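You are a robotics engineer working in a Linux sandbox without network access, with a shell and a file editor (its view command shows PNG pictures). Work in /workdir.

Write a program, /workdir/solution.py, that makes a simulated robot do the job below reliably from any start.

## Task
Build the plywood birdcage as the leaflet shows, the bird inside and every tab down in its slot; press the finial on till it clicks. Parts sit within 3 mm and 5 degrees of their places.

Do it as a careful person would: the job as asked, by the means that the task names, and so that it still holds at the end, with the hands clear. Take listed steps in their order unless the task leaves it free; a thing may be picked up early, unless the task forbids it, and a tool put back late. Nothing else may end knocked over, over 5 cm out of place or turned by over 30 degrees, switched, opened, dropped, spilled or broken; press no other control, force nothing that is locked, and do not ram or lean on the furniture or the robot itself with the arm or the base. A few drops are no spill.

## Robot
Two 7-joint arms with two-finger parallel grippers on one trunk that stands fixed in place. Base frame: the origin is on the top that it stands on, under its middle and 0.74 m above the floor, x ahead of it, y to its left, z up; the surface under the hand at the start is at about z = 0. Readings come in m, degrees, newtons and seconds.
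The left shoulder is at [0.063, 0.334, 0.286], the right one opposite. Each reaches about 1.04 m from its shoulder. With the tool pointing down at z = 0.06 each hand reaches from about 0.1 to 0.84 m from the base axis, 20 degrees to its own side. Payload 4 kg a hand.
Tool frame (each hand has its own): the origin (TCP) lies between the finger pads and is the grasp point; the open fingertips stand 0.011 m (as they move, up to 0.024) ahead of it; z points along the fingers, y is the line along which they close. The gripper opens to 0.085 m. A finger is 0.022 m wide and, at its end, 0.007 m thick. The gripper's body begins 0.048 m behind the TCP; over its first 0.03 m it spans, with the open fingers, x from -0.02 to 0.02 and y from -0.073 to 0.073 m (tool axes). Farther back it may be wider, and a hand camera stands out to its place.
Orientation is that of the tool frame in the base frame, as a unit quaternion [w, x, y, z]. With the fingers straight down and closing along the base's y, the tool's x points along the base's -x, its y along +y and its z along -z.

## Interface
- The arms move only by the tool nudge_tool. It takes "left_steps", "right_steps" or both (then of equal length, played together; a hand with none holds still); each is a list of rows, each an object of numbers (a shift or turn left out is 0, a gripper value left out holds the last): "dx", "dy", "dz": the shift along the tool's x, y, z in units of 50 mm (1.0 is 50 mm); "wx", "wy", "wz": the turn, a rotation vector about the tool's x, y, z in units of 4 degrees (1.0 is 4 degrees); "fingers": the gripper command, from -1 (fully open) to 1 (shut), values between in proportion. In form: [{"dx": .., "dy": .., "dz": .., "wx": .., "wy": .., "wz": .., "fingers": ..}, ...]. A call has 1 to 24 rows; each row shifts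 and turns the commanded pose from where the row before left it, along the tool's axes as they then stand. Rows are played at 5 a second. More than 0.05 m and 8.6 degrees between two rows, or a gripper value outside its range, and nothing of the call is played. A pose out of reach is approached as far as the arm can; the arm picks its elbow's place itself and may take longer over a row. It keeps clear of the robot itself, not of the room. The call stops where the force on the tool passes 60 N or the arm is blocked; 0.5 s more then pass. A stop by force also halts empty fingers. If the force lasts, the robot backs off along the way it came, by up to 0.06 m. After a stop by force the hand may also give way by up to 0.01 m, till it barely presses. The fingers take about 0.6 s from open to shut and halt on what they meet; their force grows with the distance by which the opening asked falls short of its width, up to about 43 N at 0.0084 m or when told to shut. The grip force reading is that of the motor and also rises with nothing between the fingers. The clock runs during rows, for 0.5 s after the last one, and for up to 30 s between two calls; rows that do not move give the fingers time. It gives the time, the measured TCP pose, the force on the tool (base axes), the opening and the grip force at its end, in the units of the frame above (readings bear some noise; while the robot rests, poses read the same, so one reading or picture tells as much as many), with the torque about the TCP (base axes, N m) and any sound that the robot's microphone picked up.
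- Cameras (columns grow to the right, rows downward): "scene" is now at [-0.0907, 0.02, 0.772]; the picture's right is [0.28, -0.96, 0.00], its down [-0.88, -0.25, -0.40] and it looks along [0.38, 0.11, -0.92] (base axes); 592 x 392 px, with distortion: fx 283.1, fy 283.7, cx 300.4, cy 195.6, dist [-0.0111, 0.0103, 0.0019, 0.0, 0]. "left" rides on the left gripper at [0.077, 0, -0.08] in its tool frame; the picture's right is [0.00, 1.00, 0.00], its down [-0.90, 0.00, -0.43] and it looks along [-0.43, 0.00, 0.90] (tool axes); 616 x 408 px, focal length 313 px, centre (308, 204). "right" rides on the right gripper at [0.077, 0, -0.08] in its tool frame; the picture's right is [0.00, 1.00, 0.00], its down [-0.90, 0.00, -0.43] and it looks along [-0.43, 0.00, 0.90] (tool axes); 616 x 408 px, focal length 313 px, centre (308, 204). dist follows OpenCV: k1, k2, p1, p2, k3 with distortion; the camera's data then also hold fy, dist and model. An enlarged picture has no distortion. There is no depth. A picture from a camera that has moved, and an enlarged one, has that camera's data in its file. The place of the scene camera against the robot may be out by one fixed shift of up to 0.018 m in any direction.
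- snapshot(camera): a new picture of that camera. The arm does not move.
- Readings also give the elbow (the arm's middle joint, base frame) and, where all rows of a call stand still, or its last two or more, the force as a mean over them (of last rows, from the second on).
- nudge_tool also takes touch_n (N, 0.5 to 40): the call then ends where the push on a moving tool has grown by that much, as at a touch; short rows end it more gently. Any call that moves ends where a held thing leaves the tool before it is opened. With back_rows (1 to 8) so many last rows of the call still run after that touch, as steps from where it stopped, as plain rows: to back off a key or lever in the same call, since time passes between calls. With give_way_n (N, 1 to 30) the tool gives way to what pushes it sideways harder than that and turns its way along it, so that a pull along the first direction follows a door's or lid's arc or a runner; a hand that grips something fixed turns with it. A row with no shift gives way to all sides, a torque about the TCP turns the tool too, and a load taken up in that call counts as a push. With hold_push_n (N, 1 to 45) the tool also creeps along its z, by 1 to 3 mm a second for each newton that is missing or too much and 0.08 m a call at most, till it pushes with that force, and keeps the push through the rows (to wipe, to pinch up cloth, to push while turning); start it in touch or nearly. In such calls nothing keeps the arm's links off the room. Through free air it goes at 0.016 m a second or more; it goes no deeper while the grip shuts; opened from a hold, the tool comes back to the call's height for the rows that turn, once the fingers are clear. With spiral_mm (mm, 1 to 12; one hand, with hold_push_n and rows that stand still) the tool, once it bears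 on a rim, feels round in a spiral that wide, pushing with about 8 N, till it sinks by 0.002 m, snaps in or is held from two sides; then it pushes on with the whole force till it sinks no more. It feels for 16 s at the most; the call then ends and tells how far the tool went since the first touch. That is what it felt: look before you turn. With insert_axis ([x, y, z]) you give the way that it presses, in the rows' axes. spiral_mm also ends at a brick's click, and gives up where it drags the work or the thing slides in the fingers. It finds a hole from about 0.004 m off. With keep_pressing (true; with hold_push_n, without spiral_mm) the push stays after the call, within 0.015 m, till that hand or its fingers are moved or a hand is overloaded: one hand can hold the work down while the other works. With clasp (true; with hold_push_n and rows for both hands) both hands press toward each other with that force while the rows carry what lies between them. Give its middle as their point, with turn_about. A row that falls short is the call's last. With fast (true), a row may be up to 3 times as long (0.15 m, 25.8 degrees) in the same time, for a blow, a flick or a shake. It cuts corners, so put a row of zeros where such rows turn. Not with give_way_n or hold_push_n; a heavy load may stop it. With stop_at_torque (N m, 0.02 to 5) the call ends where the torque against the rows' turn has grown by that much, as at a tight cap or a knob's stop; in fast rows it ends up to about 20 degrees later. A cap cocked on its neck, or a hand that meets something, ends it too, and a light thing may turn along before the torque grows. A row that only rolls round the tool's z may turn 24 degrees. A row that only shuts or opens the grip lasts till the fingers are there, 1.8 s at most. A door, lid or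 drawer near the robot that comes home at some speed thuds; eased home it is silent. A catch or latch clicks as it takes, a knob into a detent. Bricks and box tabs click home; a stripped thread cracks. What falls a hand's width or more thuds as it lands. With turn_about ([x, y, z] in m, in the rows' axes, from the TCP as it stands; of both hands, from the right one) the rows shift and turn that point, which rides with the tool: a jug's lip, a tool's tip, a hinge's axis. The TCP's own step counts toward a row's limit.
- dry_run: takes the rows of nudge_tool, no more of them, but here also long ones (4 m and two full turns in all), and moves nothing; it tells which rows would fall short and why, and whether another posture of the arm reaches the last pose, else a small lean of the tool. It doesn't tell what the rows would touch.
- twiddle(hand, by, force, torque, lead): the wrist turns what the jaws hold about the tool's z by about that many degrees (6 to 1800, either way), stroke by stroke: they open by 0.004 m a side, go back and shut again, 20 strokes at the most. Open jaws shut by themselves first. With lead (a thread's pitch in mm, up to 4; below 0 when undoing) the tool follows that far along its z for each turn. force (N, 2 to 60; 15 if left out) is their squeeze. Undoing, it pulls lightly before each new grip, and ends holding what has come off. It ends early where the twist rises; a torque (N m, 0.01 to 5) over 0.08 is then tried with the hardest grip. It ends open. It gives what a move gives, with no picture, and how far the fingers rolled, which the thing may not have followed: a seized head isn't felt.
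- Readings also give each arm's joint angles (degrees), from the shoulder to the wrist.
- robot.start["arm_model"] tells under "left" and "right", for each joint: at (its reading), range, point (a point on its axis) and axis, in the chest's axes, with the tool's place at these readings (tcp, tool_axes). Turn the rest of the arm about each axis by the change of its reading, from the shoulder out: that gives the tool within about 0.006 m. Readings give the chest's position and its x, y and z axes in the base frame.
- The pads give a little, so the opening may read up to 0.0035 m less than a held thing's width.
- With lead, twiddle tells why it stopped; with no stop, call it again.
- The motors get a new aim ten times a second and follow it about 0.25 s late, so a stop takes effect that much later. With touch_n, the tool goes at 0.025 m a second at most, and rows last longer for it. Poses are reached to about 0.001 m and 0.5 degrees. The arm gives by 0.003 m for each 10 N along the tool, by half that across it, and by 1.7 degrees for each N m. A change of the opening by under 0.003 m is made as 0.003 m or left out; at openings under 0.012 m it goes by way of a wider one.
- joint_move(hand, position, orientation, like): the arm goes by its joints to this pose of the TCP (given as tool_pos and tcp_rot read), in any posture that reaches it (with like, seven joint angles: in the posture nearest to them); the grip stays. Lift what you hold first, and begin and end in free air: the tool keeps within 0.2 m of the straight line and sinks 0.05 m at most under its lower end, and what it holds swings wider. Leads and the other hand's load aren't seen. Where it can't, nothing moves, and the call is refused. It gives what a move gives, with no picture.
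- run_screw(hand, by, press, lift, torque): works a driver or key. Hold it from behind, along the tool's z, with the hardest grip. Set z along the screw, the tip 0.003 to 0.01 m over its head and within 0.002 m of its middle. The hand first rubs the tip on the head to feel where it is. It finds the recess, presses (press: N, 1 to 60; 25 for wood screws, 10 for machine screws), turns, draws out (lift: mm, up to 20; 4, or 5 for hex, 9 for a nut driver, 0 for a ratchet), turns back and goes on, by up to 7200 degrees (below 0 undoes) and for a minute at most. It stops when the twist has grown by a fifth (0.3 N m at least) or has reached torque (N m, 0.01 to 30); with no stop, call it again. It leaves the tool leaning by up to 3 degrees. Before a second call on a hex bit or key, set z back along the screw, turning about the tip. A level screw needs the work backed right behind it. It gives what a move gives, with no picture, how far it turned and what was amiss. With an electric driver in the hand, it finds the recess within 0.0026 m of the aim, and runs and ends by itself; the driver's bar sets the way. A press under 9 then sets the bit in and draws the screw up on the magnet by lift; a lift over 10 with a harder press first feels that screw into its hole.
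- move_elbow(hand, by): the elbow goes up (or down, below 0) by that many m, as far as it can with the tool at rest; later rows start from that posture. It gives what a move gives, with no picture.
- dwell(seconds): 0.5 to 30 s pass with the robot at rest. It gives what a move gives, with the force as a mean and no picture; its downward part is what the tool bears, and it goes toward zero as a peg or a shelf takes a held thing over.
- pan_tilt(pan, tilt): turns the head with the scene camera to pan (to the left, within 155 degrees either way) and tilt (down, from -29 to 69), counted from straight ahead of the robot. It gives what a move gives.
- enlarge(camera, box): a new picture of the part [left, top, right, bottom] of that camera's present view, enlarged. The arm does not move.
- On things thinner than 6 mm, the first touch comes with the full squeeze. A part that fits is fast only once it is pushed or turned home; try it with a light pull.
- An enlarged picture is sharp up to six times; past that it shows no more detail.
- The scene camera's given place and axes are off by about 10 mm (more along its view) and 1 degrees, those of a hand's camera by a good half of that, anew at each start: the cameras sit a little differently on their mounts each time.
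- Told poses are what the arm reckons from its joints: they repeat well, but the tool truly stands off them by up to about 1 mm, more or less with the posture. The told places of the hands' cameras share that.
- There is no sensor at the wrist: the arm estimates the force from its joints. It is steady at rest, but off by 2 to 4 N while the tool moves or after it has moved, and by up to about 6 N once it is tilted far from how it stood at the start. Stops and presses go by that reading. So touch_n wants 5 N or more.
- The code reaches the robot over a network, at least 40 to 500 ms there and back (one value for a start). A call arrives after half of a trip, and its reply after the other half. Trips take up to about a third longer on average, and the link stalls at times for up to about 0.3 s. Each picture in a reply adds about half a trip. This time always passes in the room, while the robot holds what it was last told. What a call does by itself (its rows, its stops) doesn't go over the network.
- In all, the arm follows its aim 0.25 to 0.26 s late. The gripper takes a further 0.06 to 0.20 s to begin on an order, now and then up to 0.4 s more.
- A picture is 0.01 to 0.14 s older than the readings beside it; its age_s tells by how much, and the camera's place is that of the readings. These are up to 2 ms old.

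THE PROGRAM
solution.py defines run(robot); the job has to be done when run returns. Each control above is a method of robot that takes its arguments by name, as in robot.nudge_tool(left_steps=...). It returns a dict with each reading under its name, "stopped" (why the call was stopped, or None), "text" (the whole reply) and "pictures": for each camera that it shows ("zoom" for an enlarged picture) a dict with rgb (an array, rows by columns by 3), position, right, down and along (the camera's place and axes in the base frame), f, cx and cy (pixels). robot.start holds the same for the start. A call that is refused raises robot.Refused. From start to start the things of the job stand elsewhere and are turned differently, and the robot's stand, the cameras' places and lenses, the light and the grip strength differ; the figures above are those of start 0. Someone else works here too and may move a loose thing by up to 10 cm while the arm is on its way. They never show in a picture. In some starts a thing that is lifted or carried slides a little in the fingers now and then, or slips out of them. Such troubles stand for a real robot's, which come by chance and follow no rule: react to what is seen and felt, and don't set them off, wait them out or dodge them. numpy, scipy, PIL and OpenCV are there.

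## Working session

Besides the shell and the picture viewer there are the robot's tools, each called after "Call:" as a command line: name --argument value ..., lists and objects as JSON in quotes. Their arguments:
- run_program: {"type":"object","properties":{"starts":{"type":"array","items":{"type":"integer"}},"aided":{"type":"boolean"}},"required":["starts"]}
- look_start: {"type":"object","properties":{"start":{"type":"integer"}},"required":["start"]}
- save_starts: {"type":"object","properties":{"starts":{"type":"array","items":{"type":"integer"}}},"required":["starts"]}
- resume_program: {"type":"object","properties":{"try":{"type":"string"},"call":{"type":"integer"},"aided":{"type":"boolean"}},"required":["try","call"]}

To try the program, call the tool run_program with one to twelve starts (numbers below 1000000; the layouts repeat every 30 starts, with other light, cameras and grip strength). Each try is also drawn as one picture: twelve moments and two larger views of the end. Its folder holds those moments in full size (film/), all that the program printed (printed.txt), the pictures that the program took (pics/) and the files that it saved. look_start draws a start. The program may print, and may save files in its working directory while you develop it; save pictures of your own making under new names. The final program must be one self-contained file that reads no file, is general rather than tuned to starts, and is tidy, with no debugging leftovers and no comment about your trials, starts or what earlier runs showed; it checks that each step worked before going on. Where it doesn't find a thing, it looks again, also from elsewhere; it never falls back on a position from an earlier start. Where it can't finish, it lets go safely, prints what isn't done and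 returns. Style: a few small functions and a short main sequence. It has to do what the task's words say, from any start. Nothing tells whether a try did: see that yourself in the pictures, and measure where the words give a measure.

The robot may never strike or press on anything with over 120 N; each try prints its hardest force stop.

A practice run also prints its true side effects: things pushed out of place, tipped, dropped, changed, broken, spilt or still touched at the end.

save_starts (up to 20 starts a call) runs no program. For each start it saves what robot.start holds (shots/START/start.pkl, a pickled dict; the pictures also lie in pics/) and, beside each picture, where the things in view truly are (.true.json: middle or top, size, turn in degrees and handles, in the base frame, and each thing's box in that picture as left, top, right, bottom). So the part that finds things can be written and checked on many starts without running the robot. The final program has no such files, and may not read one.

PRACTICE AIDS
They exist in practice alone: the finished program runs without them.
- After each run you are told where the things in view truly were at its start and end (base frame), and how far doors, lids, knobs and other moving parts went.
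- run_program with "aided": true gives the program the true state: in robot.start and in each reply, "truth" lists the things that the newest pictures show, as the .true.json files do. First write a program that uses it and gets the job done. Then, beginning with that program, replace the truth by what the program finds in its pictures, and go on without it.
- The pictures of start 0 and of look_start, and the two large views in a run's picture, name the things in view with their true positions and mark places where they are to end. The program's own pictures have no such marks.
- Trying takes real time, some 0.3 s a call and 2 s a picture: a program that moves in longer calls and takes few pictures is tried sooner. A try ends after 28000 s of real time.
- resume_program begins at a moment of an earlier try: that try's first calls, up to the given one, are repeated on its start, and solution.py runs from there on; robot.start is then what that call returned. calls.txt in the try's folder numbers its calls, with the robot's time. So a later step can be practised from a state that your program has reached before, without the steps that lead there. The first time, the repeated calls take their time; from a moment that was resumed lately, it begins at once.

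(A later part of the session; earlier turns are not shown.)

```bash
cd /workdir; sed -n 1,450p dev/s3.py
```

```text
# ---------------------------------------------------------------- finding things

REGION = np.array([(x, y, 0) for x in (0.08, 0.66) for y in (-0.42, 0.48)])     # where the hands can work


def grid(pitch, z):
    """Places all over the region, at this height."""
    return np.array(list(product(*map(np.arange, REGION[0, :2] + 0.01, REGION[-1, :2], [pitch] * 2), [z])))


def patches(pic, mask, z):
    """The patches of a mask as rectangles at the level z: pose (long side along y) and area."""
    for contour in cv2.findContours(mask.astype(np.uint8), cv2.RETR_EXTERNAL, cv2.CHAIN_APPROX_NONE)[0]:
        middle, (w, h), angle = cv2.minAreaRect(pic.on_plane(contour[:, 0], z)[:, :2].astype(np.float32))
        yield shift(*middle) @ turn(z=angle + 90 * (w > h)), w * h


def likeness(pic, things, thing):
    """How well the picture shows wood and teal where the thing, with its load, has them: -1 to 1."""
    colour, _, number, firsts = render(pic, things)
    own = np.array([False] + [t.rides_on(thing) for t in things])[np.searchsorted(firsts, number, "right")]
    agreement = np.clip(pic.tint(0, 2) / 0.1, -1, 1) * np.sign(colour[..., 0] - colour[..., 2])
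    return agreement[own].sum() / max(1, own.sum())


def best_of(thing, guesses, judge, least=0.0):
    """Puts the thing at each guess, lets `judge` improve and rate it, and keeps the best. Returns its
    rating; if none reaches `least`, the thing stays where it was and the rating is 0."""
    best = 0.0, thing.pose
    for guess in guesses:
        thing.pose = guess
        rating = judge()
        if rating > max(best[0], least):
            best = rating, thing.pose
    rating, thing.pose = best
    return rating


def lookouts(cell):
    """Ways to take a picture of the table: the scene camera, then the hands' cameras from above."""
    yield cell.overview
    for x, y, yaw in ((0.42, 0.12, 180), (0.42, -0.14, 180), (0.28, 0.12, 0), (0.28, -0.14, 0)):
        hand = cell.hands[y < 0]
        cell.use(hand)
        hand.travel(shift(x, y, 0.32) @ turn(z=yaw) @ DOWN)
        yield hand.look


def find(cell, thing, spot):
    if not any(spot(cell, look, thing) for look in lookouts(cell)):
        raise Trouble(f"the {thing.name} was not found")


def spot_base(cell, look, base):
    """Whether the plinth, the stand or the board shows anywhere in a view of the table."""
    def judge():
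        scan(pic, cell.things, base, spread(35, 35, rz=45 if base.name == "plinth" else 12), 5 * MM)
        return scan(pic, cell.things, base, spread(5, 5, rz=4), 2 * MM) * likeness(pic, cell.things, base)
    pic = look(REGION)
    wood = cv2.morphologyEx((np.abs(pic.tint(0, 2)) > 0.14).astype(np.uint8), cv2.MORPH_OPEN, np.ones((5, 5)))
    area, before = np.prod((base.shape.high - base.shape.low)[:2]), level(base.pose)
    places = [T for T, size in patches(pic, wood, 0.015) if 0.7 * area < size]
    if base.name == "plinth":
        guesses = [T @ turn(z=90 * round(heading((inv(T) @ before)[:, 0]) / 90)) for T in places]
    else:
        guesses = [T @ turn(z=a) for T in places for a in (0, 180)]
    return best_of(base, [before] + guesses, judge, 0.3) > 0


def locate(cell, pic, base, span, wanted=None):
    """Finds a base that stands within `span` of where it was believed. Returns the share of its edges found."""
    def judge():
        scan(pic, cell.things, base, spread(6, 6, rz=3), 1.2 * MM, wanted=wanted)
        return fit(pic, cell.things, base, spread(3, 3, 0.3, 0.03, 0.03, 2), 2.5 * MM, wanted=wanted)
    guesses = [level(base.pose)]
    if span > 10 * MM:
        base.pose = guesses[0]
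        scan(pic, cell.things, base, spread(span / MM, span / MM, rz=20), 5 * MM, wanted=wanted)
        guesses, base.pose = guesses + [base.pose], guesses[0]
    return best_of(base, guesses, judge, 0.45)


def viewpoint(hand, place, wrist, offset):
    """A pose with the fingers down, so far from a place in its own frame, and the wrist rolled by about so much."""
    poses = [shift(*place) @ turn(z=yaw) @ DOWN @ shift(*offset) for yaw in range(0, 360, 10)]
    angles, margin = hand.arm.solve(poses)
    return poses[(np.abs(angles[:, 6] - wrist * DEG) + 10 * (margin < 3 * DEG)).argmin()]


def calibrate(cell, hand, plinth):
    """Works out where the hand's camera really sits, from views of the plinth from all round."""
    def misfit(x):
        true = shift(*x[6:8]) @ level(plinth.pose) @ turn(z=x[8] / DEG)
        errors = [amount(inv(true @ shift(z=0.018)) @ told @ motion(x[:6]) @ seen @ shift(z=0.018)) for told, seen in views]
        return np.r_[(errors / spread(1, 1, 1, 0.4, 0.4, 0.4)).ravel(), x[:6] / spread(40, 40, 40, 8, 8, 8)]
    views = []
    cell.use(hand)
    hand.travel(viewpoint(hand, plinth.pose[:3, 3], -135, (0.025, 0, -TRAVEL_HEIGHT)))
    locate(cell, hand.look(), plinth, 0.11)
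    for wrist, aside in product((-135, -45, 45, 135), (-0.06, 0.06)):
        hand.travel(viewpoint(hand, plinth.pose[:3, 3], wrist, (0.025, aside, -0.17)), 0.17)
        pic = hand.look(plinth.extent(20 * MM))
        scan(pic, cell.things, plinth, spread(25, 25, 15, rz=3), 3 * MM)
        if min(fit(pic, cell.things, plinth, spread(20, 20, 20, 2, 2, 2), reach) for reach in (5 * MM, 2 * MM)) > 0.5:
            views.append((pic.pose, inv(pic.pose) @ plinth.pose))
        plinth.pose = level(plinth.pose)
    if len(views) < 6:
        raise Trouble(f"the {hand.side} camera lost sight of the plinth")
    result = least_squares(misfit, np.zeros(9), x_scale=MM)
    if np.abs(result.fun).max() > 2:
        raise Trouble(f"the {hand.side} camera's views of the plinth disagree")
    hand.mount = hand.mount @ motion(result.x[:6])
    plinth.pose = shift(*result.x[6:8]) @ plinth.pose @ turn(z=result.x[8] / DEG)


def align_overview(cell, plinth):
    """Shifts the scene camera so that it shows the plinth where the hands found it."""
    true = plinth.pose
    if not spot_base(cell, cell.overview, plinth) or norm((true - plinth.pose)[:3, 3]) > 0.05:
        raise Trouble("the scene camera and the hands disagree about the plinth")
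    change = shift(*(true - plinth.pose)[:3, 3])
    for name in BASES:
        cell.named(name).pose = change @ cell.named(name).pose
    cell.correction, plinth.pose = change @ cell.correction, true


def map_clutter(cell, pic):
    """Maps whatever else stands on the table: for each place, how far it lies inside such a thing (below 0: outside)."""
    def largest(mask):
        labels = cv2.connectedComponents(mask.astype(np.uint8), connectivity=4)[1]
        return labels == np.bincount(labels[mask > 0]).argmax()
    shade = np.log(cv2.GaussianBlur(pic.rgb.mean(2), (0, 0), 1) + 10)
    table = largest(cv2.erode((np.hypot(*np.gradient(shade)) < 0.018).astype(np.uint8), np.ones((3, 3))))
    known = cv2.dilate(((render(pic, cell.things)[1] > 0) | (pic.yellow > 0.5)).astype(np.uint8), np.ones((9, 9)))
    free = largest(cv2.dilate(table | known, np.ones((7, 7)))).astype(np.uint8)
    axes = np.arange(0, 1.3, 3 * MM), np.arange(-0.9, 0.9, 3 * MM)
    places = np.dstack(np.meshgrid(*axes, [0], indexing="ij"))
    free = sample(free, pic.pixels(apply(inv(pic.pose), places)), cv2.INTER_NEAREST)
    depth = (distance_transform_edt(1 - free) - distance_transform_edt(free)) * 3 * MM
    cell.clutter = RegularGridInterpolator(axes, depth, bounds_error=False, fill_value=-1)


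def ground(cell, place):
    """The height of the table, or of the flat top that lies over it at this place."""
    tops = [thing for thing in map(cell.named, FLAT) if thing.base is not None or thing.name in BASES]
    return max([0.0] + [apply(top.pose, top.shape.high)[2] for top in tops
                        if (np.abs(apply(inv(top.pose), place)[:2]) < top.shape.high[:2]).all()])


def resting(tilt, height):
    """The finial over the origin, with its axis tilted and the middle of its weight that many millimetres up."""
    return shift(z=height * MM) @ turn(y=tilt) @ shift(z=-0.011)


LYING = resting(102, 8.8)
FINIAL_RESTS = [LYING, resting(90, 9), resting(0, 11), resting(180, 17)]


def under(cell, finial):
    """The frame on the ground in which the finial rests."""
    place = apply(finial.pose, np.array([0, 0, 0.011]))
    return shift(*place[:2], ground(cell, place)) @ turn(z=heading(finial.pose[:, 1]) - 90)


def in_region(cell, place):
    return cell.clutter(place[:2]) < 0.011 and (place.clip(REGION[0], REGION[-1]) == place)[:2].all()


def yellow_places(cell, pic):
    """Where something small and yellow rests. The leaflet's drawings of the finial count as clutter."""
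    found = [np.r_[T[:2, 3], z] for z in (0, 0.016, 0.114) for T, size in patches(pic, pic.yellow > 0.5, z + 0.01)
             if 120e-6 < size < 1200e-6]
    return [place for place in found if abs(ground(cell, place) - place[2]) < 4 * MM and in_region(cell, place)]


def locate_finial(cell, pic, finial, span):
    """Finds the loose finial within `span` of where it was believed. Returns how well its outline covers the yellow."""
    def judge():
        scan(pic, things, finial, spread(6, 6, rz=23 * (abs(finial.pose[2, 2]) < 0.5)), 0.8 * MM, under(cell, finial))
        fit(pic, things, finial, spread(3, 3, 0.1, 0, 0.3, 10), 1.5 * MM, under(cell, finial))
        _, _, number, firsts = render(pic, things)
        drawn = number >= firsts[-1]
        seen = np.isin(labels, labels[drawn & (labels > 0)])
        return (drawn & seen).sum() / max(1, (drawn | seen).sum())
    things, here = [cell.working.tool, *map(cell.named, FLAT), finial], under(cell, finial)
    labels = cv2.connectedComponents((pic.yellow > 0.5).astype(np.uint8))[1]
    guesses = [here @ rest for rest in FINIAL_RESTS if abs(rest[2, 2] - finial.pose[2, 2]) < 0.5]
    if span > 10 * MM:
        rests = [turn(z=yaw) @ LYING for yaw in range(0, 360, 45)] + FINIAL_RESTS[2:]
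        guesses = [shift(*place[:2], ground(cell, place)) @ rest
                   for place in yellow_places(cell, pic) if norm(place[:2] - here[:2, 3]) < span for rest in rests]
    return best_of(finial, guesses, judge, 0.55)


def spot_finial(cell, look, finial):
    """Whether the finial rests anywhere in a view of the table."""
    before = finial.pose
    for place in sorted(yellow_places(cell, look(REGION)), key=lambda place: norm(place - cell.named("plinth").middle)):
        finial.pose = shift(*place) @ LYING
        if locate_finial(cell, look(finial.extent(0.03)), finial, 0.025):
            return True
    finial.pose = before
    return False


def lying(part, tilts=((0, 0),), step=15):
    """Poses in which the part rests over the origin: at these tilts from lying flat, and turned every way."""
    if part.name == "finial":
        return [turn(z=yaw) @ LYING for yaw in range(0, 360, step)]
    flat = (np.eye(4) if part.name == "roof frame" else inv(UPRIGHT)) @ shift(*-(part.shape.low + part.shape.high) / 2)
    poses = [turn(z=yaw) @ turn(*tilt) @ turn(y=face) @ flat
             for yaw, tilt, face in product(range(0, 360, step), tilts, (0, 180) if part.name == "bird" else (0,))]
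    return [shift(z=-apply(T, part.shape.point)[:, 2].min()) @ T for T in poses]


def locate_fallen(cell, pic, part, span, angles=()):
    """Finds a fallen part within `span` of where it was believed: as it was, or tilted by one of these
    angles and turned any way. Returns the share of its edges found."""
    def judge():
        if scan(pic, things, part, spread(span / MM, span / MM, rz=7), max(span / 10, 1.2 * MM), shift(*part.middle)) < 0.3:
            return 0.0
        for reach in (span / 6, 2 * MM):
            share = fit(pic, things, part, spread(1, 1, 0.7, 0.7, 0.7, 1) * span / (3 * MM), reach, shift(*part.middle))
        return share * (-5 * MM < apply(part.pose, part.shape.point)[:, 2].min() < place[2, 3] + 0.02)
    things, place = [cell.working.tool, part], shift(*part.middle[:2], max(ground(cell, part.middle), 0.014) - 0.005)
    tilts = {tilt for a in angles for tilt in ((a, 0), (-a, 0), (0, a), (0, -a))}
    return best_of(part, [place @ rest for rest in lying(part, tilts)] or [part.pose], judge, 0.55 if angles else 0.4)


def changes(cell, job):
    """Where the scene camera shows something new in the part's colour, the likeliest place first."""
    pic, shape, places = cell.overview(REGION), job.part.shape, grid(0.01, 0.015)
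    new = np.abs(cv2.GaussianBlur(pic.rgb - job.before.rgb, (0, 0), 1)).max(2) > 0.15 * pic.grey.mean()
    new &= cv2.dilate(render(pic, job.berths[:1])[1], np.ones((7, 7))) == 0
    red, _, blue = shape.colour[0]
    new = cv2.erode(new.astype(np.float32), np.ones((2, 2))) * np.exp(-((pic.tint(0, 2) - (red - blue) / (red + blue)) / 0.3) ** 2)
    new = cv2.GaussianBlur(new, (0, 0), 0.25 * pic.f * norm(shape.high - shape.low))
    weight = sample(new, pic.pixels(apply(inv(pic.pose), places))[None])[0] * (cell.clutter(places[:, :2]) < 0.011)
    weight *= (weight > 0.015) / (0.1 + norm(places - job.part.middle, axis=1))
    while weight.any():
        place = places[weight.argmax()]
        weight *= norm(places - place, axis=1) > 0.05
        yield place


def look_down(cell, part, aside=0.0):
    """A hand's picture from above of where the part is believed to be, taken so much farther from the plinth."""
    hand, away = cell.hands[int(part.middle[1] < 0)], unit(part.middle - cell.named("plinth").middle + (MM, 0, 0))
    cell.use(hand)
    hand.travel(viewpoint(hand, np.r_[part.middle[:2] + aside * unit(away[:2]), 0], 0, (0.02, 0, -TRAVEL_HEIGHT)))
    return hand.look(part.extent(0.035) if part.name == "finial" else part.middle + 0.085 * np.c_[box(2, 2), np.zeros(4)])


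def search_finial(cell, finial):
    if finial.middle[0] < 0 or not locate_finial(cell, look_down(cell, finial), finial, 0.04):
        find(cell, finial, spot_finial)
        if not locate_finial(cell, look_down(cell, finial), finial, 0.04):
            raise Trouble("the finial is not where it was")


def search(cell, job):
    """Finds a loose part, lying or else leaning, and makes sure of it in a second view.
    Notes if it has dropped into its seat or back into its home."""
    part, home, seat = job.part, job.berths[0], job.places[0]
    places = [*islice(changes(cell, job), 3), part.middle, seat.middle, (seat.middle + home.middle) / 2, home.middle]
    for angles, place in product(((0, 18), (38, 55, 70, 85)), places):
        part.pose = shift(*place - part.middle) @ part.pose
        if (locate_fallen(cell, look_down(cell, part), part, 0.03, angles)
                and locate_fallen(cell, look_down(cell, part, 0.07), part, 6 * MM)):
            for berth in filter(part.coincides, job.berths):
                part.put(berth.base, berth.pose)
            return
    part.put(home.base, home.pose)
    raise Trouble(f"the {part.name} was not found")


def sight(cell, hand, thing, span, wanted=None):
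    """Looks for a thing that is not held, with whatever it stands on. Returns the picture."""
    pic, root = hand.look(None if span > 10 * MM else thing.extent(30 * MM)), thing.root
    if not (locate(cell, pic, root, span, wanted) if root.name in BASES else
            (locate_finial if root.name == "finial" else locate_fallen)(cell, pic, root, span)):
        raise Trouble(f"the {root.name} is not where it was")
    return pic


# ---------------------------------------------------------------- choosing a grip

@dataclass(eq=False)
class Handling:
    """How a kind of part is held and put in. Lengths are in millimetres, in the part's frame."""
    grips: list                 # tool poses, the best first
    width: float                # between the fingers
    turns: tuple = (0,)         # degrees about the upright by which the seated part may be turned
    pegs: list = ()             # the points that enter the seat first; with none, the part is just set down
    play: tuple = (0.4, 0.4)    # how far they may be off, along x and y
    depth: float = 0            # how far the part then sinks
    clear: float = 0            # the height at which it is clear of its seat
    beside: tuple = None        # a place beside the seat where it comes to rest
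    aside: tuple = (0, 0, 0)    # where the tool goes, in its own frame, to see the seat past the part
    proud: float = 2.2          # how far it may stand proud of its seat when it is let go
    stands: bool = False        # whether it stands on a flat top between open fingers
    spins: tuple = (0,)         # degrees about its axis by which the part may be taken to be turned
    gape: float = 14            # how much wider than the part the fingers open
    low: bool = False           # whether the part is pinched off the ground


def pinches(places, leans):
    """Grips across the faces of an upright part, with the middle of the pads' hold at these places."""
    return [shift(x * MM, 0, z * MM) @ turn(y=lean) @ turn(z=flip) @ DOWN @ shift(z=-0.012)
            for lean in leans for x, z in places for flip in (0, 180)]


def off_ground(name, frames, width, gape, leans):
    """The handling of a lying part. The frames lie on the ground under the places where it is pinched,
    with x toward its top; the fingers lean that way, and their corners come down to the ground."""
    grips = [frame @ shift(-0.011 * np.cos(lean * DEG) * np.clip(lean / 45, -1, 1), 0, 0.011 * abs(np.sin(lean * DEG)) + 0.002)
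             @ turn(y=lean) @ turn(z=flip) @ DOWN @ shift(z=-fingertip(width * MM))
             for lean in leans for frame in frames for flip in (0, 180)]
    return replace(HANDLING[name], grips=grips, width=width, turns=(0,), beside=None, aside=(0, 0, 0),
                   proud=4, gape=gape, low=True)


def faces(places, thickness):
    """Frames on the ground under these places of a part that lies on its front or its back."""
    return [place @ turn(z=a) @ turn(x=-90) @ turn(z=-90) @ shift(z=-thickness * MM / 2) for place in places for a in (0, 180)]


def bands(angles):
    """Such frames under an arch, so many degrees up from its feet."""
    return faces([turn(z=a) @ shift(0.0415 * np.cos(t * DEG), 0, 0.038 * np.sin(t * DEG)) @ turn(y=-t)
                  for t in angles for a in (0, 180)], 4)


WALL = Handling(pinches([(0, 75)], (0, 12, -12)) + pinches([(0, 75), (20, 77), (-20, 77)], (24, -24, 36, -36)),
                4, (0, 180), [(-21, 0, -13), (21, 0, -13)], (0.6, 0.45), 13, 13, (6, 6, 13), stands=True)
ARCH = Handling(pinches([(0, 40)], (0, 12, -12)),
                4, (0, 180), [(-41.5, 0, -5), (41.5, 0, -5)], (0.6, 0.35), 5, 5, (0, 8, 5), stands=True)
HANDLING = {
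    "bird": Handling(pinches([(0, 46)], (0, 12, -12)), 6, (0,), [(0, 0, -9)], (0.4, 0.4), 9, 9, (6, 6, 9)),
    "door": WALL,
    "side": WALL,
    "roof frame": Handling([turn(z=a) @ shift(0, 0.04, 0.0185) @ turn(z=flip) @ DOWN
                            for a in (0, 90, 180, 270) for flip in (0, 180)], 28, (0, 180),
                           np.c_[np.vstack(fourfold(np.array([(20, 42)]))), np.zeros(4)], (0.4, 0.4), 7, 7, (6, 6, 7), (0, 110, 0)),
    "slotted arch": ARCH,
    "spiked arch": replace(ARCH, grips=pinches([(18, 34), (-18, 34)], (0,)), clear=20, beside=(0, 42, 5)),
    "finial": Handling([shift(z=fingertip(0.018) + 0.001) @ DOWN], 18, range(0, 360, 30), [(0, 0, 0)], (0.4, 0.4), 9, 9,
                       proud=5, spins=range(0, 360, 30)),
}
WALL_HOLDS = [(faces([shift(z=z * MM) for z in (75, 55, 30)], 4), 78, 7), (faces([shift(z=-0.013)], 4), 44, 12)]
ARCH_HOLDS = [(bands([40]), 18.3, 8), (bands([15, 65]), 19, 10)]
HOLDS = {       # on lying parts: frames, width and gape. The first hold serves to raise the part.
    "bird": [(faces([shift(z=0.016)], 12), 12, 12), (faces([shift(-0.001, 0, 0.054)], 6), 48, 12),
             (faces([shift(0.016, 0, 0.0475) @ turn(y=90)], 6), 25, 12), (faces([shift(0.004, 0, 0.0255) @ turn(y=90)], 6), 69, 12)],
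    "door": WALL_HOLDS,
    "side": WALL_HOLDS,
    "roof frame": [([turn(z=a) @ shift(y=0.04) for a in (0, 90, 180, 270)], 28, 12)],
    "slotted arch": ARCH_HOLDS,
    "spiked arch": ARCH_HOLDS,
    "finial": [([inv(LYING) @ shift(0.002)], 18, 14), ([inv(LYING) @ shift(x * MM) for x in (-4, -10, 6)], 18, 10),
               ([inv(LYING) @ shift(0.003) @ turn(z=a) for a in range(0, 180, 12)], 28, 10)],
}
RAISING = {name: off_ground(name, *holds[0], (0,) if name == "roof frame" else (45, 55, 35)) for name, holds in HOLDS.items()}
RAISING["bird"].turns, RAISING["finial"].turns, RAISING["finial"].spins = range(0, 180, 45), range(0, 360, 30), (0,)
RAISING["finial"].pegs = RAISING["roof frame"].pegs = ()
LAYING = {name: [replace(off_ground(name, *hold, (0, 20, -20) if k else (0, 20, -20, 45, -45)), pegs=())
                 for k, hold in enumerate(holds)] for name, holds in HOLDS.items()}


@dataclass(eq=False)
class Job:
    """A part, the places where it may go, and the way chosen to put it there."""
    part: Thing
    places: list                # stand-ins for the part
    guide: list                 # the things by which the seat is sighted, if not by its base
    how: Handling
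    berths: list = ()           # all the places that hold such a part up, its home first
    before: Picture = None      # the table as the job began
    tried: list = field(default_factory=list)

    def __post_init__(self):
        self.seats = [place.at(place.base, place.local @ turn(z=a)) for place in self.places for a in self.how.turns]
        self.opening = (self.how.width + self.how.gape) * MM
        self.hand = self.grip = self.seat = self.origin = None

    @property
    def base(self):
        return self.seat.base

    @property
    def held(self):
        return self.hand is not None and self.part.base is self.hand.tool

    def goal(self, height=0.0):
        """The part's pose so many millimetres over its seat."""
        return shift(z=height * MM) @ self.seat.pose

    def over(self, height):
        """The tool's pose that holds the part there."""
        return self.goal(height) @ inv(self.part.local)

    def beside(self, height):
        """The part's pose at that height, a little outside its seat."""
        x, y, _ = np.array(self.how.beside) * MM
        return self.goal(height) @ shift(x, -y if inv(self.seat.local)[1, 3] > 0 else y)

    def aside(self, grip):
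        """The tool's way aside; across the fingers it leads to the side where the part sticks out."""
        x, y, z = np.array(self.how.aside) * MM
        return shift(x, y * np.sign(inv(grip)[1, 3]), z)


WIDE_BERTH = {"door": 4, "side": 4, "roof frame": 10}   # millimetres: walls lean in their slots, the roof lies loose


def hand_balls(gap):
    """Balls (x, y, z, radius) in the tool's frame that fill the fingers, the body, the camera and the wrist."""
    g, tip = gap / 2 / MM, fingertip(gap) / MM
    finger = [(x, g + 3.5, tip - z, 3.5) for x in (-7.5, 0, 7.5) for z in (3.5, 10)]
    finger += [(x, g + 8, tip - 10, 5) for x in (-4, 4)]
    finger += [(0, g + 7, tip - 18, 10), (0, g + 11, tip - 34, 13), (0, g + 20, tip - 55, 17), (0, 50, -63, 22)]
    half = finger + [(0, 20, -63, 22), (77, 28, -88, 23), (77, 28, -133, 23)]
    wrist = [(77, 0, -88, 23)] + [(0, 0, z, 48) for z in range(-115, -330, -40)]
    return np.array(half + [(x, -y, z, r) for x, y, z, r in half] + wrist) * MM


def from_kit(cell, part, points):
    """How far each point is from the robot's columns and from the kit, this part left out. Flat things count
    as solid down to the table, so that the way up is always free."""
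    columns = [np.zeros(2)] + [hand.arm.point[1, :2] for hand in cell.hands]
    distances = [norm(points[..., :2] - column, axis=-1) - 0.075 for column in columns]
    for thing in cell.things[len(cell.hands):]:
        if thing is not part:
            local, shape = apply(inv(thing.pose), points), thing.shape
            distance = (norm(local - local.clip(shape.low - (0, 0, 1), shape.high), axis=-1) if thing.name in FLAT else
                        shape.tree.query(local, distance_upper_bound=0.1)[0])
            distances.append(distance - WIDE_BERTH.get(thing.name, 0) * MM)
    return np.min(distances, 0)


def from_clutter(cell, points):
    """How far each point is from the clutter. That lies within its outline as the scene camera saw it,
    and is taken to be no steeper in front than a leaning leaflet."""
    eye, z = cell.lens.pose[:3, 3], points[..., 2:].clip(0, 0.5)
    away, nearer = points[..., :2] - eye[:2], 1 - z / eye[2]
    foot = points[..., :2] - unit(away) * np.maximum(z - 0.016, 0) / 2.4
    return -np.minimum(0.9 * cell.clutter(foot), nearer[..., 0] * cell.clutter(eye[:2] + away / nearer))
```

```bash
cd /workdir; sed -n 451,900p dev/s3.py
```

```text
def room(cell, part, poses, balls, clutter):
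    """For each tool pose, the least distance of the balls from other things, in radii. The clutter
    is known only roughly, so it never counts for less than 0.8."""
    centres = np.array([apply(T, balls[:, :3]) for T in poses])
    ratio = (np.minimum(centres[..., 2], from_kit(cell, part, centres)) / balls[:, 3]).min(1)
    if clutter:
        rough = (from_clutter(cell, centres) / balls[:, 3]).min(1)
        ratio = np.minimum(ratio, np.maximum(rough, 0.8 + 0.2 / (5 - 4 * np.minimum(rough, 1))))
    return ratio


def merit(cell, job, hand, poses, aside=np.eye(4)):
    """How well a hand reaches each tool pose and the way there: 1 at best, below 0 where it can't."""
    poses, rating, balls = np.array(poses), np.ones(len(poses)), hand_balls(job.opening)
    for back in (0, 1, 0.15, 0.4):
        free = np.flatnonzero(rating > 0)
        if len(free):
            ratio = room(cell, job.part, poses[free] @ motion(back * amount(BACK)), balls, job.how.low)
            rating[free] = np.minimum(rating[free], (ratio - 0.79) / 0.36)
    free = np.flatnonzero(rating > 0)
    if len(free):
        way = [pose for T in poses[free] for pose in (T, raised(T @ BACK), T @ aside, raised(T @ aside))]
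        angles, margin = hand.arm.solve(way)
        wraps = np.ptp(angles.reshape(-1, 4, 7), axis=1).max(1) > 2.5
        rating[free] = np.minimum(rating[free], margin.reshape(-1, 4).min(1) / (18 * DEG) - 20 * wraps)
    return rating


def ratings(cell, job, poses):
    """For each hand, grip, pose and seat: how well the part can be taken from that pose to that seat."""
    table = np.zeros((len(cell.hands), len(job.how.grips), len(poses), len(job.seats)))
    for (h, hand), (k, grip) in product(enumerate(cell.hands), enumerate(job.how.grips)):
        taking = merit(cell, job, hand, np.array(poses) @ grip)
        if taking.max() > 0 and job.seats:
            placing = merit(cell, job, hand, [seat.pose @ grip for seat in job.seats], job.aside(grip))
            table[h, k] = np.minimum(taking[:, None], placing)
    return table


def plan(cell, job, least):
    """Chooses the hand, the grip and the seat; what was tried in vain counts for less. Returns whether any choice will do."""
    def appeal(choice):
        h, k, p, s = choice
        way = amount(inv(poses[p]) @ job.seats[s].pose)
        return (table[h, k, p, s] + 0.08 * (cell.hands[h] is cell.working) - 0.08 * np.sqrt(k)
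                - 0.8 * norm(way[:3]) - 0.025 * norm(way[3:]))
    poses = [job.part.pose @ turn(z=a) for a in job.how.spins]
    table = ratings(cell, job, poses)
    for how, h, k, place in job.tried:
        if how is job.how and norm(place - job.part.middle) < 6 * MM:
            table[h] *= 0.85
            table[h, k] *= 0.85
    if (table > least).any():
        h, k, p, s = max(zip(*np.nonzero(table > least)), key=appeal)
        job.hand, job.grip, job.part.pose, job.seat = cell.hands[h], job.how.grips[k], poses[p], job.seats[s]
        job.tried.append((job.how, h, k, job.part.middle))
    return (table > least).any()


def spare_places(cell, job, rests):
    """Poses on the bare table, near the part and in one of these rests, from which the job can be done with ease."""
    part, spots = job.part, grid(0.04, 0.01)
    need = norm(part.shape.high - part.shape.low) / 2 + 0.012
    spots = spots[np.minimum(from_kit(cell, part, spots), from_clutter(cell, spots)) > need]
    cramped = np.maximum(0.16 - norm(spots - cell.named("plinth").middle, axis=1), 0)
    spots, found = spots[(norm(spots - part.middle, axis=1) + 6 * cramped).argsort()], []
    for k in range(0, len(spots), 10):
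        poses = [shift(x, y) @ rest @ turn(z=a) for x, y, _ in spots[k:k + 10] for rest in rests for a in job.how.spins]
        best = ratings(cell, job, poses).max((0, 1, 3), initial=0).reshape(-1, len(job.how.spins)).max(1)
        found += [T for T, rating in zip(poses[::len(job.how.spins)], best) if rating > 0.6]
        if len(found) >= 8:
            break
    return [part.at(None, T) for T in found]


def moves(cell, job):
    """The job, then moves toward it for a lying part, each with the least rating that it must have. The finial
    is stood up on the table, any other part in a berth; with no room for that, it is first laid elsewhere."""
    yield job, 0.15
    part, how = job.part, RAISING[job.part.name]
    if part.base is None:
        vacant = [berth for berth in job.berths if all(norm(thing.middle - berth.middle) > 0.02 for thing in cell.things
                                                       if thing is not part and thing.base is not None)]
        places = vacant if len(how.pegs) else job.berths[:2] or spare_places(cell, job, [shift(z=0.004)])
        raising = replace(job, places=places, guide=(), how=how)
        yield raising, 0.35
        places = spare_places(cell, raising, lying(part, step=30))
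        yield from ((replace(job, places=places, how=how), 0.15) for how in LAYING[part.name])


def next_move(cell, job):
    """The first move that has room to spare, or else the first that only just fits."""
    for spare in (1, 0):
        for move, least in moves(cell, job):
            if plan(cell, move, spare * least):
                return move
    raise Trouble(f"no hand can take the {job.part.name}")


# ---------------------------------------------------------------- handling the parts

def grasp(job):
    """Goes the last way to the part, grips it and lifts it a little."""
    hand, part, grip = job.hand, job.part, job.grip
    hand.move(part.pose @ grip, step=8 * MM, touch_n=8)
    if hand.off(part.pose @ grip) > 3.5 * MM:
        raise Trouble(f"the fingers did not get down to the {part.name}")
    if job.how.low:
        hand.move(shift(z=-0.007) @ hand.pose, step=2 * MM, touch_n=6)
    hand.fingers(0)
    if not min(job.how.width - 3.5, 0.5 * job.how.width) < hand.gap / MM < 1.1 * job.how.width + 1.5:
        raise Trouble(f"the {part.name} was missed")
    part.put(hand.tool, hand.pose @ motion(amount(inv(hand.pose) @ part.pose @ grip) * [1, 0, 1, 0, 1, 0]) @ inv(grip))
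    hand.go(shift(z=0.03) @ hand.pose, step=8 * MM)


def locate_in_berth(cell, pic, part):
    """Finds how the part sits on its base. Returns whether it is there."""
    def judge():
        scan(pic, cell.things, part, spread(6, 6, rz=5) if part.name == "roof frame" else spread(rx=4, ry=2), 0.8 * MM)
        return fit(pic, cell.things, part, spread(0.5, 0.5, 0.3, 0.5, 0.5, 0.5), 1.5 * MM)
    return (best_of(part, [part.pose], judge, 0.5)
            or best_of(part, [part.pose @ turn(x=a) for a in range(-32, 33, 8)], judge, 0.4)) > 0


def pick(cell, job):
    """Looks at the part, and at its base from high up and from close by, and takes it."""
    hand, part, grip = job.hand, job.part, job.grip
    others = [thing for thing in cell.things if thing.rides_on(part.root) and thing is not part]
    cell.use(hand)
    hand.fingers(job.opening)
    if part.base:
        hand.travel(raised(part.pose @ grip @ BACK))
        sight(cell, hand, part, 0.12, others)
        if merit(cell, job, hand, [part.pose @ grip])[0] < -0.05:
            raise Trouble(f"the {part.name} has been moved")
    hand.travel(raised(part.pose @ grip @ BACK))
    hand.go(part.pose @ grip @ BACK, **({} if part.base else {"touch_n": 10}))
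    pic, job.origin = sight(cell, hand, part, 6 * MM, others), part.at(part.base, part.local)
    if part.base and not locate_in_berth(cell, pic, part):
        part.put(None, part.pose)
        raise Trouble(f"the {part.name} is not in its place")
    hand.go(part.pose @ grip @ shift(z=-0.04), within=1.2 * MM)
    grasp(job)


def carry(cell, job, goal):
    """Takes the held part to over a tool pose, no higher than it has to."""
    hand, load = job.hand, apply(job.part.local, job.part.shape.point[::15])
    balls = np.vstack([hand_balls(hand.gap), np.c_[load, np.zeros(len(load))]]) + (0, 0, 0, 0.025)
    cell.use(hand)
    direct = hand.way(hand.pose, goal)
    for height in np.linspace(0.04, TRAVEL_HEIGHT, 12):
        way = [raised(T, height) for T in direct]
        if room(cell, job.part, way, balls, True).min() > 1:
            break
    hand.go(*way, within=4 * MM)


def let_go(job, seat):
    job.hand.fingers(job.opening)
    job.part.put(seat.base, seat.pose)
    job.hand.go(job.hand.pose @ BACK, step=0.02)


def set_down(cell, job, seat):
    """Carries the held part to a place, lowers it till it or the fingers touch, and lets go."""
    hand, goal = job.hand, seat.pose @ inv(job.part.local)
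    carry(cell, job, shift(z=0.025) @ goal)
    hand.go(shift(z=0.025) @ goal, step=0.02, touch_n=10)
    for force in (7, 12):
        if (hand.pose - goal)[2, 3] > 2 * MM:
            hand.move(shift(z=-0.004) @ goal, step=2.5 * MM, touch_n=force)
    let_go(job, seat)


def lower(job, height, force):
    """Lets the held part straight down till it touches, at most to 6 mm under `height`. Returns
    its height over its seat, in millimetres."""
    def now():
        return (job.part.pose - job.goal())[2, 3] / MM
    job.hand.move(shift(z=(height - 6 - now()) * MM) @ job.hand.pose, step=2.5 * MM, touch_n=force)
    return now()


def feel_slide(job):
    """Sets the held part down beside its seat, to feel how far it has slid in the fingers."""
    part, height = job.part, job.how.beside[2]
    job.hand.go(job.beside(job.how.clear + 28) @ inv(part.local), step=0.02, touch_n=10)
    slide = lower(job, height, 7) - height - 0.5
    if slide < -5:
        raise Trouble(f"the {part.name} met nothing beside its seat")
    part.pose = shift(z=-slide * MM) @ part.pose


def regrip(cell, job):
    """Lets the part that rests beside its seat right itself between the open fingers, turns them
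    to see it on the slant, and takes it afresh."""
    hand, part, rest = job.hand, job.part, job.beside(job.how.beside[2])
    hand.fingers(job.opening)
    part.put(job.base, rest)
    views = [hand.pose @ turn(z=a) for a in (-25, 25)]
    hand.go(views[merit(cell, job, hand, views).argmax()], touch_n=10)
    pic, foot = hand.look(part.extent(15 * MM)), rest @ shift(z=part.shape.low[2])
    scan(pic, cell.things, part, spread(12, rx=4), 0.6 * MM, foot)
    if fit(pic, cell.things, part, spread(1, 0.5, 0.1, 1, 0.1, 1), 1.5 * MM, foot) < 0.4:
        part.put(None, rest)
        raise Trouble(f"the {part.name} has fallen over")
    part.pose = rest @ shift((inv(rest) @ part.pose)[0, 3])
    grasp(job)


def sight_seat(cell, job):
    """Measures the seat in a picture that shows the part as well. Returns the picture."""
    guide = job.guide or [job.base]
    pic = job.hand.look(np.vstack([thing.extent(10 * MM) for thing in (job.part, *guide)]))
    if not locate(cell, pic, job.base.root, 5 * MM, guide):
        raise Trouble(f"the {job.base.root.name} is not where it was")
    return pic


def measure_plate(cell, job, afresh):
    """Measures the seat, and how the part hangs in the fingers. One that is held off its middle turns as it slides."""
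    hand, part = job.hand, job.part
    feel_slide(job)
    lopsided = abs(job.grip[0, 3]) > 1 * MM
    if job.how.stands and (afresh or lopsided and norm((part.local @ job.grip)[:3, 3]) > 2.2 * MM):
        regrip(cell, job)
        feel_slide(job)
    hand.go(shift(z=0.012) @ hand.pose, job.over(job.how.clear + 12) @ job.aside(job.grip), step=0.02)
    pic, frame = sight_seat(cell, job), shift(*(hand.pose - part.pose)[:3, 3]) @ part.pose
    if job.how.stands:      # seen on edge, it shows only how it sits across the fingers
        fit(pic, cell.things, part, spread(y=0.2, rx=0.2, rz=0.2), 0.8 * MM, frame)
    else:
        scan(pic, cell.things, part, spread(3, ry=3), 0.4 * MM, frame)
        fit(pic, cell.things, part, spread(0.5, 0.2, 0.05, 0.2, 0.5, 0.2), 0.8 * MM, frame)


def measure_raised(cell, job, afresh):
    """Measures the seat, and how a part that was pinched off the ground hangs in the fingers."""
    job.hand.go(job.over(job.how.clear + 25), step=0.02, touch_n=10)
    pic, frame = sight_seat(cell, job), job.hand.pose @ shift(z=fingertip(job.hand.gap))
    scan(pic, cell.things, job.part, spread(8, 0, 8, ry=10), 1.2 * MM, frame)
    for reach in (3 * MM, 1 * MM):
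        fit(pic, cell.things, job.part, spread(2, 0.5, 2, 2, 2, 2), reach, frame)


def measure_finial(cell, job, afresh):
    """Measures the spike, and how far the finial has slid down in the fingers."""
    job.hand.go(job.over(36), step=0.02, touch_n=10)
    pic = sight_seat(cell, job)
    fit(pic, cell.things, job.base, spread(0.2, 0.1), 1 * MM)
    scan(pic, cell.things, job.part, spread(z=11), 0.5 * MM)


def settle(job, height, offset):
    """Brings the held part's pegs over their seat. The arm moves in steps of about a millimetre, so
    this tries neighbouring steps till one is near enough."""
    hand, pegs, play = job.hand, np.array(job.how.pegs) * MM, np.array(job.how.play) * MM
    goal, push = job.goal(height) @ shift(*np.array(offset) * MM), hand.push
    for k in range(14):
        error = inv(goal) @ job.part.pose
        miss, twist = apply(error, pegs) - pegs, amount(error)[3:]
        if (np.abs(miss[:, :2]) < play * (1 + 0.12 * k)).all() and abs(miss[:, 2].mean()) < 1.2 * MM and norm(twist) < 0.8 * DEG:
            return
        back = np.r_[-miss.mean(0), -twist * (np.abs(twist) > 0.3 * DEG)]
        if norm(back[:3]) < 1.2 * MM:
            back[:3] = 0.7 * back[:3] + np.r_[0.6 * play * (np.cos(2.4 * k), np.sin(2.4 * k)), 0]
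        about = goal @ shift(*pegs.mean(0) + miss.mean(0))
        if hand.move(about @ motion(back) @ inv(about) @ hand.pose, step=5 * MM, touch_n=6) or hand.push > push + 6:
            return


def insert(cell, job):
    """Carries the held part to its seat, lines it up and lets it down; where it misses, it tries close by."""
    hand, how, before = job.hand, job.how, job.goal()
    measure = measure_raised if how.low else measure_plate if how.beside else measure_finial
    carry(cell, job, job.over(how.clear + 40) @ job.aside(job.grip))
    if not how.low:
        sight(cell, hand, job.base, 0.12)
    if norm((job.goal() - before)[:3, 3]) > 0.01:
        carry(cell, job, job.over(how.clear + 40) @ job.aside(job.grip))
    for k, offset in enumerate([(0, 0), (0, 0), (0, 0), (1.2, 0), (-1.2, 0), (0, 1), (0, -1), (2.2, 0), (-2.2, 0)]):
        measure(cell, job, afresh=k in (2, 5))
        hand.go(job.over(how.clear + 8), step=0.02)
        for height in sorted({how.clear, how.depth}, reverse=True):
            settle(job, height + 4, offset)
        if any(lower(job, 0, force) < how.proud for force in (7, 12)):
            return let_go(job, job.seat)
        hand.go(shift(z=(how.clear + 5) * MM) @ hand.pose, step=5 * MM)
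    set_down(cell, job, job.origin)
    raise Trouble(f"the {job.part.name} does not go in")


def press(cell, job):
    """Presses the finial down with the shut fingertips till it clicks."""
    hand, above = job.hand, job.goal(42) @ job.grip
    for force in (15, 22, 30):
        if not cell.clicked:
            hand.go(above, step=0.02, touch_n=10)
            hand.fingers(0)
            hand.move(shift(z=-(19 + 0.35 * force) * MM) @ above, step=2.5 * MM, touch_n=force)
            hand.go(above, step=0.02)
    hand.fingers(job.opening)


def sits_right(cell, job):
    """Looks from aside whether the part sits in its seat as it should."""
    hand, part, start = job.hand, job.part, job.goal(70) @ job.grip
    views = [start @ shift(y=y) for y in (-0.07, 0.07)]
    hand.go(start, views[hand.arm.solve(views)[1].argmax()])
    pic, part.pose = hand.look(np.vstack([job.base.extent(8 * MM), part.extent(12 * MM)])), job.goal()
    locate(cell, pic, part.root, 4 * MM, [t for t in cell.things if t.rides_on(job.base) and t is not part])
    scan(pic, cell.things, part, spread(z=job.how.depth), 0.5 * MM)
    share = fit(pic, cell.things, part, spread(0.3, 0.2, 1, 0.7, 0.7, 3 if part.name == "bird" else 0.3), 1.5 * MM)
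    error = amount(inv(job.goal()) @ part.pose)
    seated = share > 0.35 and abs(error[2]) < 2 * MM and norm(error[3:]) < 3.5 * DEG
    if seated:
        part.pose = job.goal()
    return seated


def finish(cell, job):
    """Presses the part home if it is the finial, and checks it. Returns whether the job is done."""
    if job.hand.off(job.goal() @ job.grip @ BACK) > 0.02:
        cell.use(job.hand)
        job.hand.travel(raised(job.goal() @ job.grip @ job.aside(job.grip)))
        sight(cell, job.hand, job.base, 0.12)
    if job.part.name == "finial":
        press(cell, job)
    return sits_right(cell, job) and (cell.clicked or job.part.name != "finial")


def put_in(cell, job):
    """Takes a job on from wherever it stands, through as many moves as it needs."""
    part = job.part
    job.before = job.before or cell.overview(REGION)
    for _ in range(5):
        if part.base is None:
            search_finial(cell, part) if part.name == "finial" else search(cell, job)
        if not (cell.move and cell.move.held):
            if part.base and any(map(part.coincides, job.seats)) and finish(cell, job):
                return
            cell.move, cell.clicked = next_move(cell, job), False
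            pick(cell, cell.move)
        if len(cell.move.how.pegs):
            insert(cell, cell.move)
        else:
            set_down(cell, cell.move, cell.move.seat)
    raise Trouble(f"the {part.name} is not in yet")


def regroup(cell):
    """After a step has failed: sees to the grip, gets the hands out of the way and finds the bases afresh."""
    hand, move = cell.working, cell.move
    if move and move.held:
        move.hand.fingers(0)
        if move.hand.gap < 0.8 * MM:
            below = [seat for seat in (move.seat, move.origin) if norm((seat.pose - move.part.pose)[:2, 3]) < 0.01]
            move.part.put(*((below[0].base, below[0].pose) if below else (None, move.part.pose)))
    if move and not move.held and hand is move.hand:
        hand.fingers(max(hand.gap, move.opening))
        hand.move(hand.pose @ BACK, step=0.02)
    pic = cell.overview(REGION)
    for base in map(cell.named, BASES):
        before = base.pose
        locate(cell, pic, base, 0.12)
        if norm((base.pose - before)[:3, 3]) < 6 * MM:      # the hands' cameras have measured it better
            base.pose = before


def persist(cell, step, *arguments):
    """Does a step, in several attempts if need be."""
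    for attempt in range(15):
        try:
            if attempt:
                regroup(cell)
            return step(cell, *arguments)
        except Trouble as trouble:
            print(f"Setback: {trouble}.")
    raise Trouble("too many setbacks")


def withdraw(cell):
    """Sets down whatever is held, and parks the hands."""
    if cell.move and cell.move.held:
        set_down(cell, cell.move, cell.move.origin)
    for hand in cell.hands:
        hand.park()


# ---------------------------------------------------------------- the job

def unpack(cell):
    """Sets up the models of the kit as it comes. Returns the leaflet's steps."""
    def step(part, base, seat, guide=()):
        return Job(part, [part.at(base, seat)], guide, HANDLING[part.name])
    board, stand, plinth = (cell.add(name, None, shift(x=-1) @ turn(z=-90)) for name in BASES)
    walls = [cell.add("side" if k else "door", stand, shift(0, -0.09 + 0.06 * k, 0.018)) for k in range(4)]
    bird, roof, slotted, spiked = (cell.add(name, board, shift(*np.array(place) * MM)) for name, place in (
        ("bird", (-25, 7.5, 14)), ("roof frame", (0, -82.5, 22)),
        ("slotted arch", (0, 62.5, 14)), ("spiked arch", (0, 122.5, 14))))
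    jobs = [step(bird, plinth, shift(z=0.018)),
            *(step(wall, plinth, turn(z=a) @ shift(0, -0.042, 0.018)) for wall, a in zip(walls, (0, 90, 270, 180))),
            step(roof, plinth, shift(z=0.108), walls),
            step(slotted, roof, shift(z=0.006)),
            step(spiked, roof, shift(z=0.006) @ turn(z=90))]
    for job in jobs:
        alike = [job] + [other for other in jobs if other is not job and other.how.pegs is job.how.pegs]
        job.berths = [job.part.at(place.base, place.local @ turn(z=a))
                      for other in alike for place in (other.part, *other.places) for a in (0, 180)]
    return jobs + [step(cell.add("finial", None, shift(x=-1)), spiked, shift(z=0.048), [roof, slotted, spiked])]


def survey(cell):
    """Finds the kit, and gets the three cameras to agree with the arms."""
    plinth = cell.named("plinth")
    for hand in cell.hands:
        persist(cell, lambda _: hand.swing(PARKED))
    for name in BASES:
        persist(cell, find, cell.named(name), spot_base)
    for hand in cell.hands:
        persist(cell, calibrate, hand, plinth)
    persist(cell, align_overview, plinth)
    map_clutter(cell, cell.overview(REGION))
    spot_finial(cell, cell.overview, cell.named("finial"))


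def run(robot):
    cell = Cell(robot)
    jobs = unpack(cell)
    try:
        survey(cell)
        while jobs:
            persist(cell, put_in, jobs[0])
            print(f"The {jobs.pop(0).part.name} is in.")
    except Trouble as trouble:
        print(f"Stopped: {trouble}. Not done: {', '.join(job.part.name for job in jobs)}.")
    try:
        withdraw(cell)
    except Trouble as trouble:
        print(f"The hands could not be withdrawn: {trouble}.")
```

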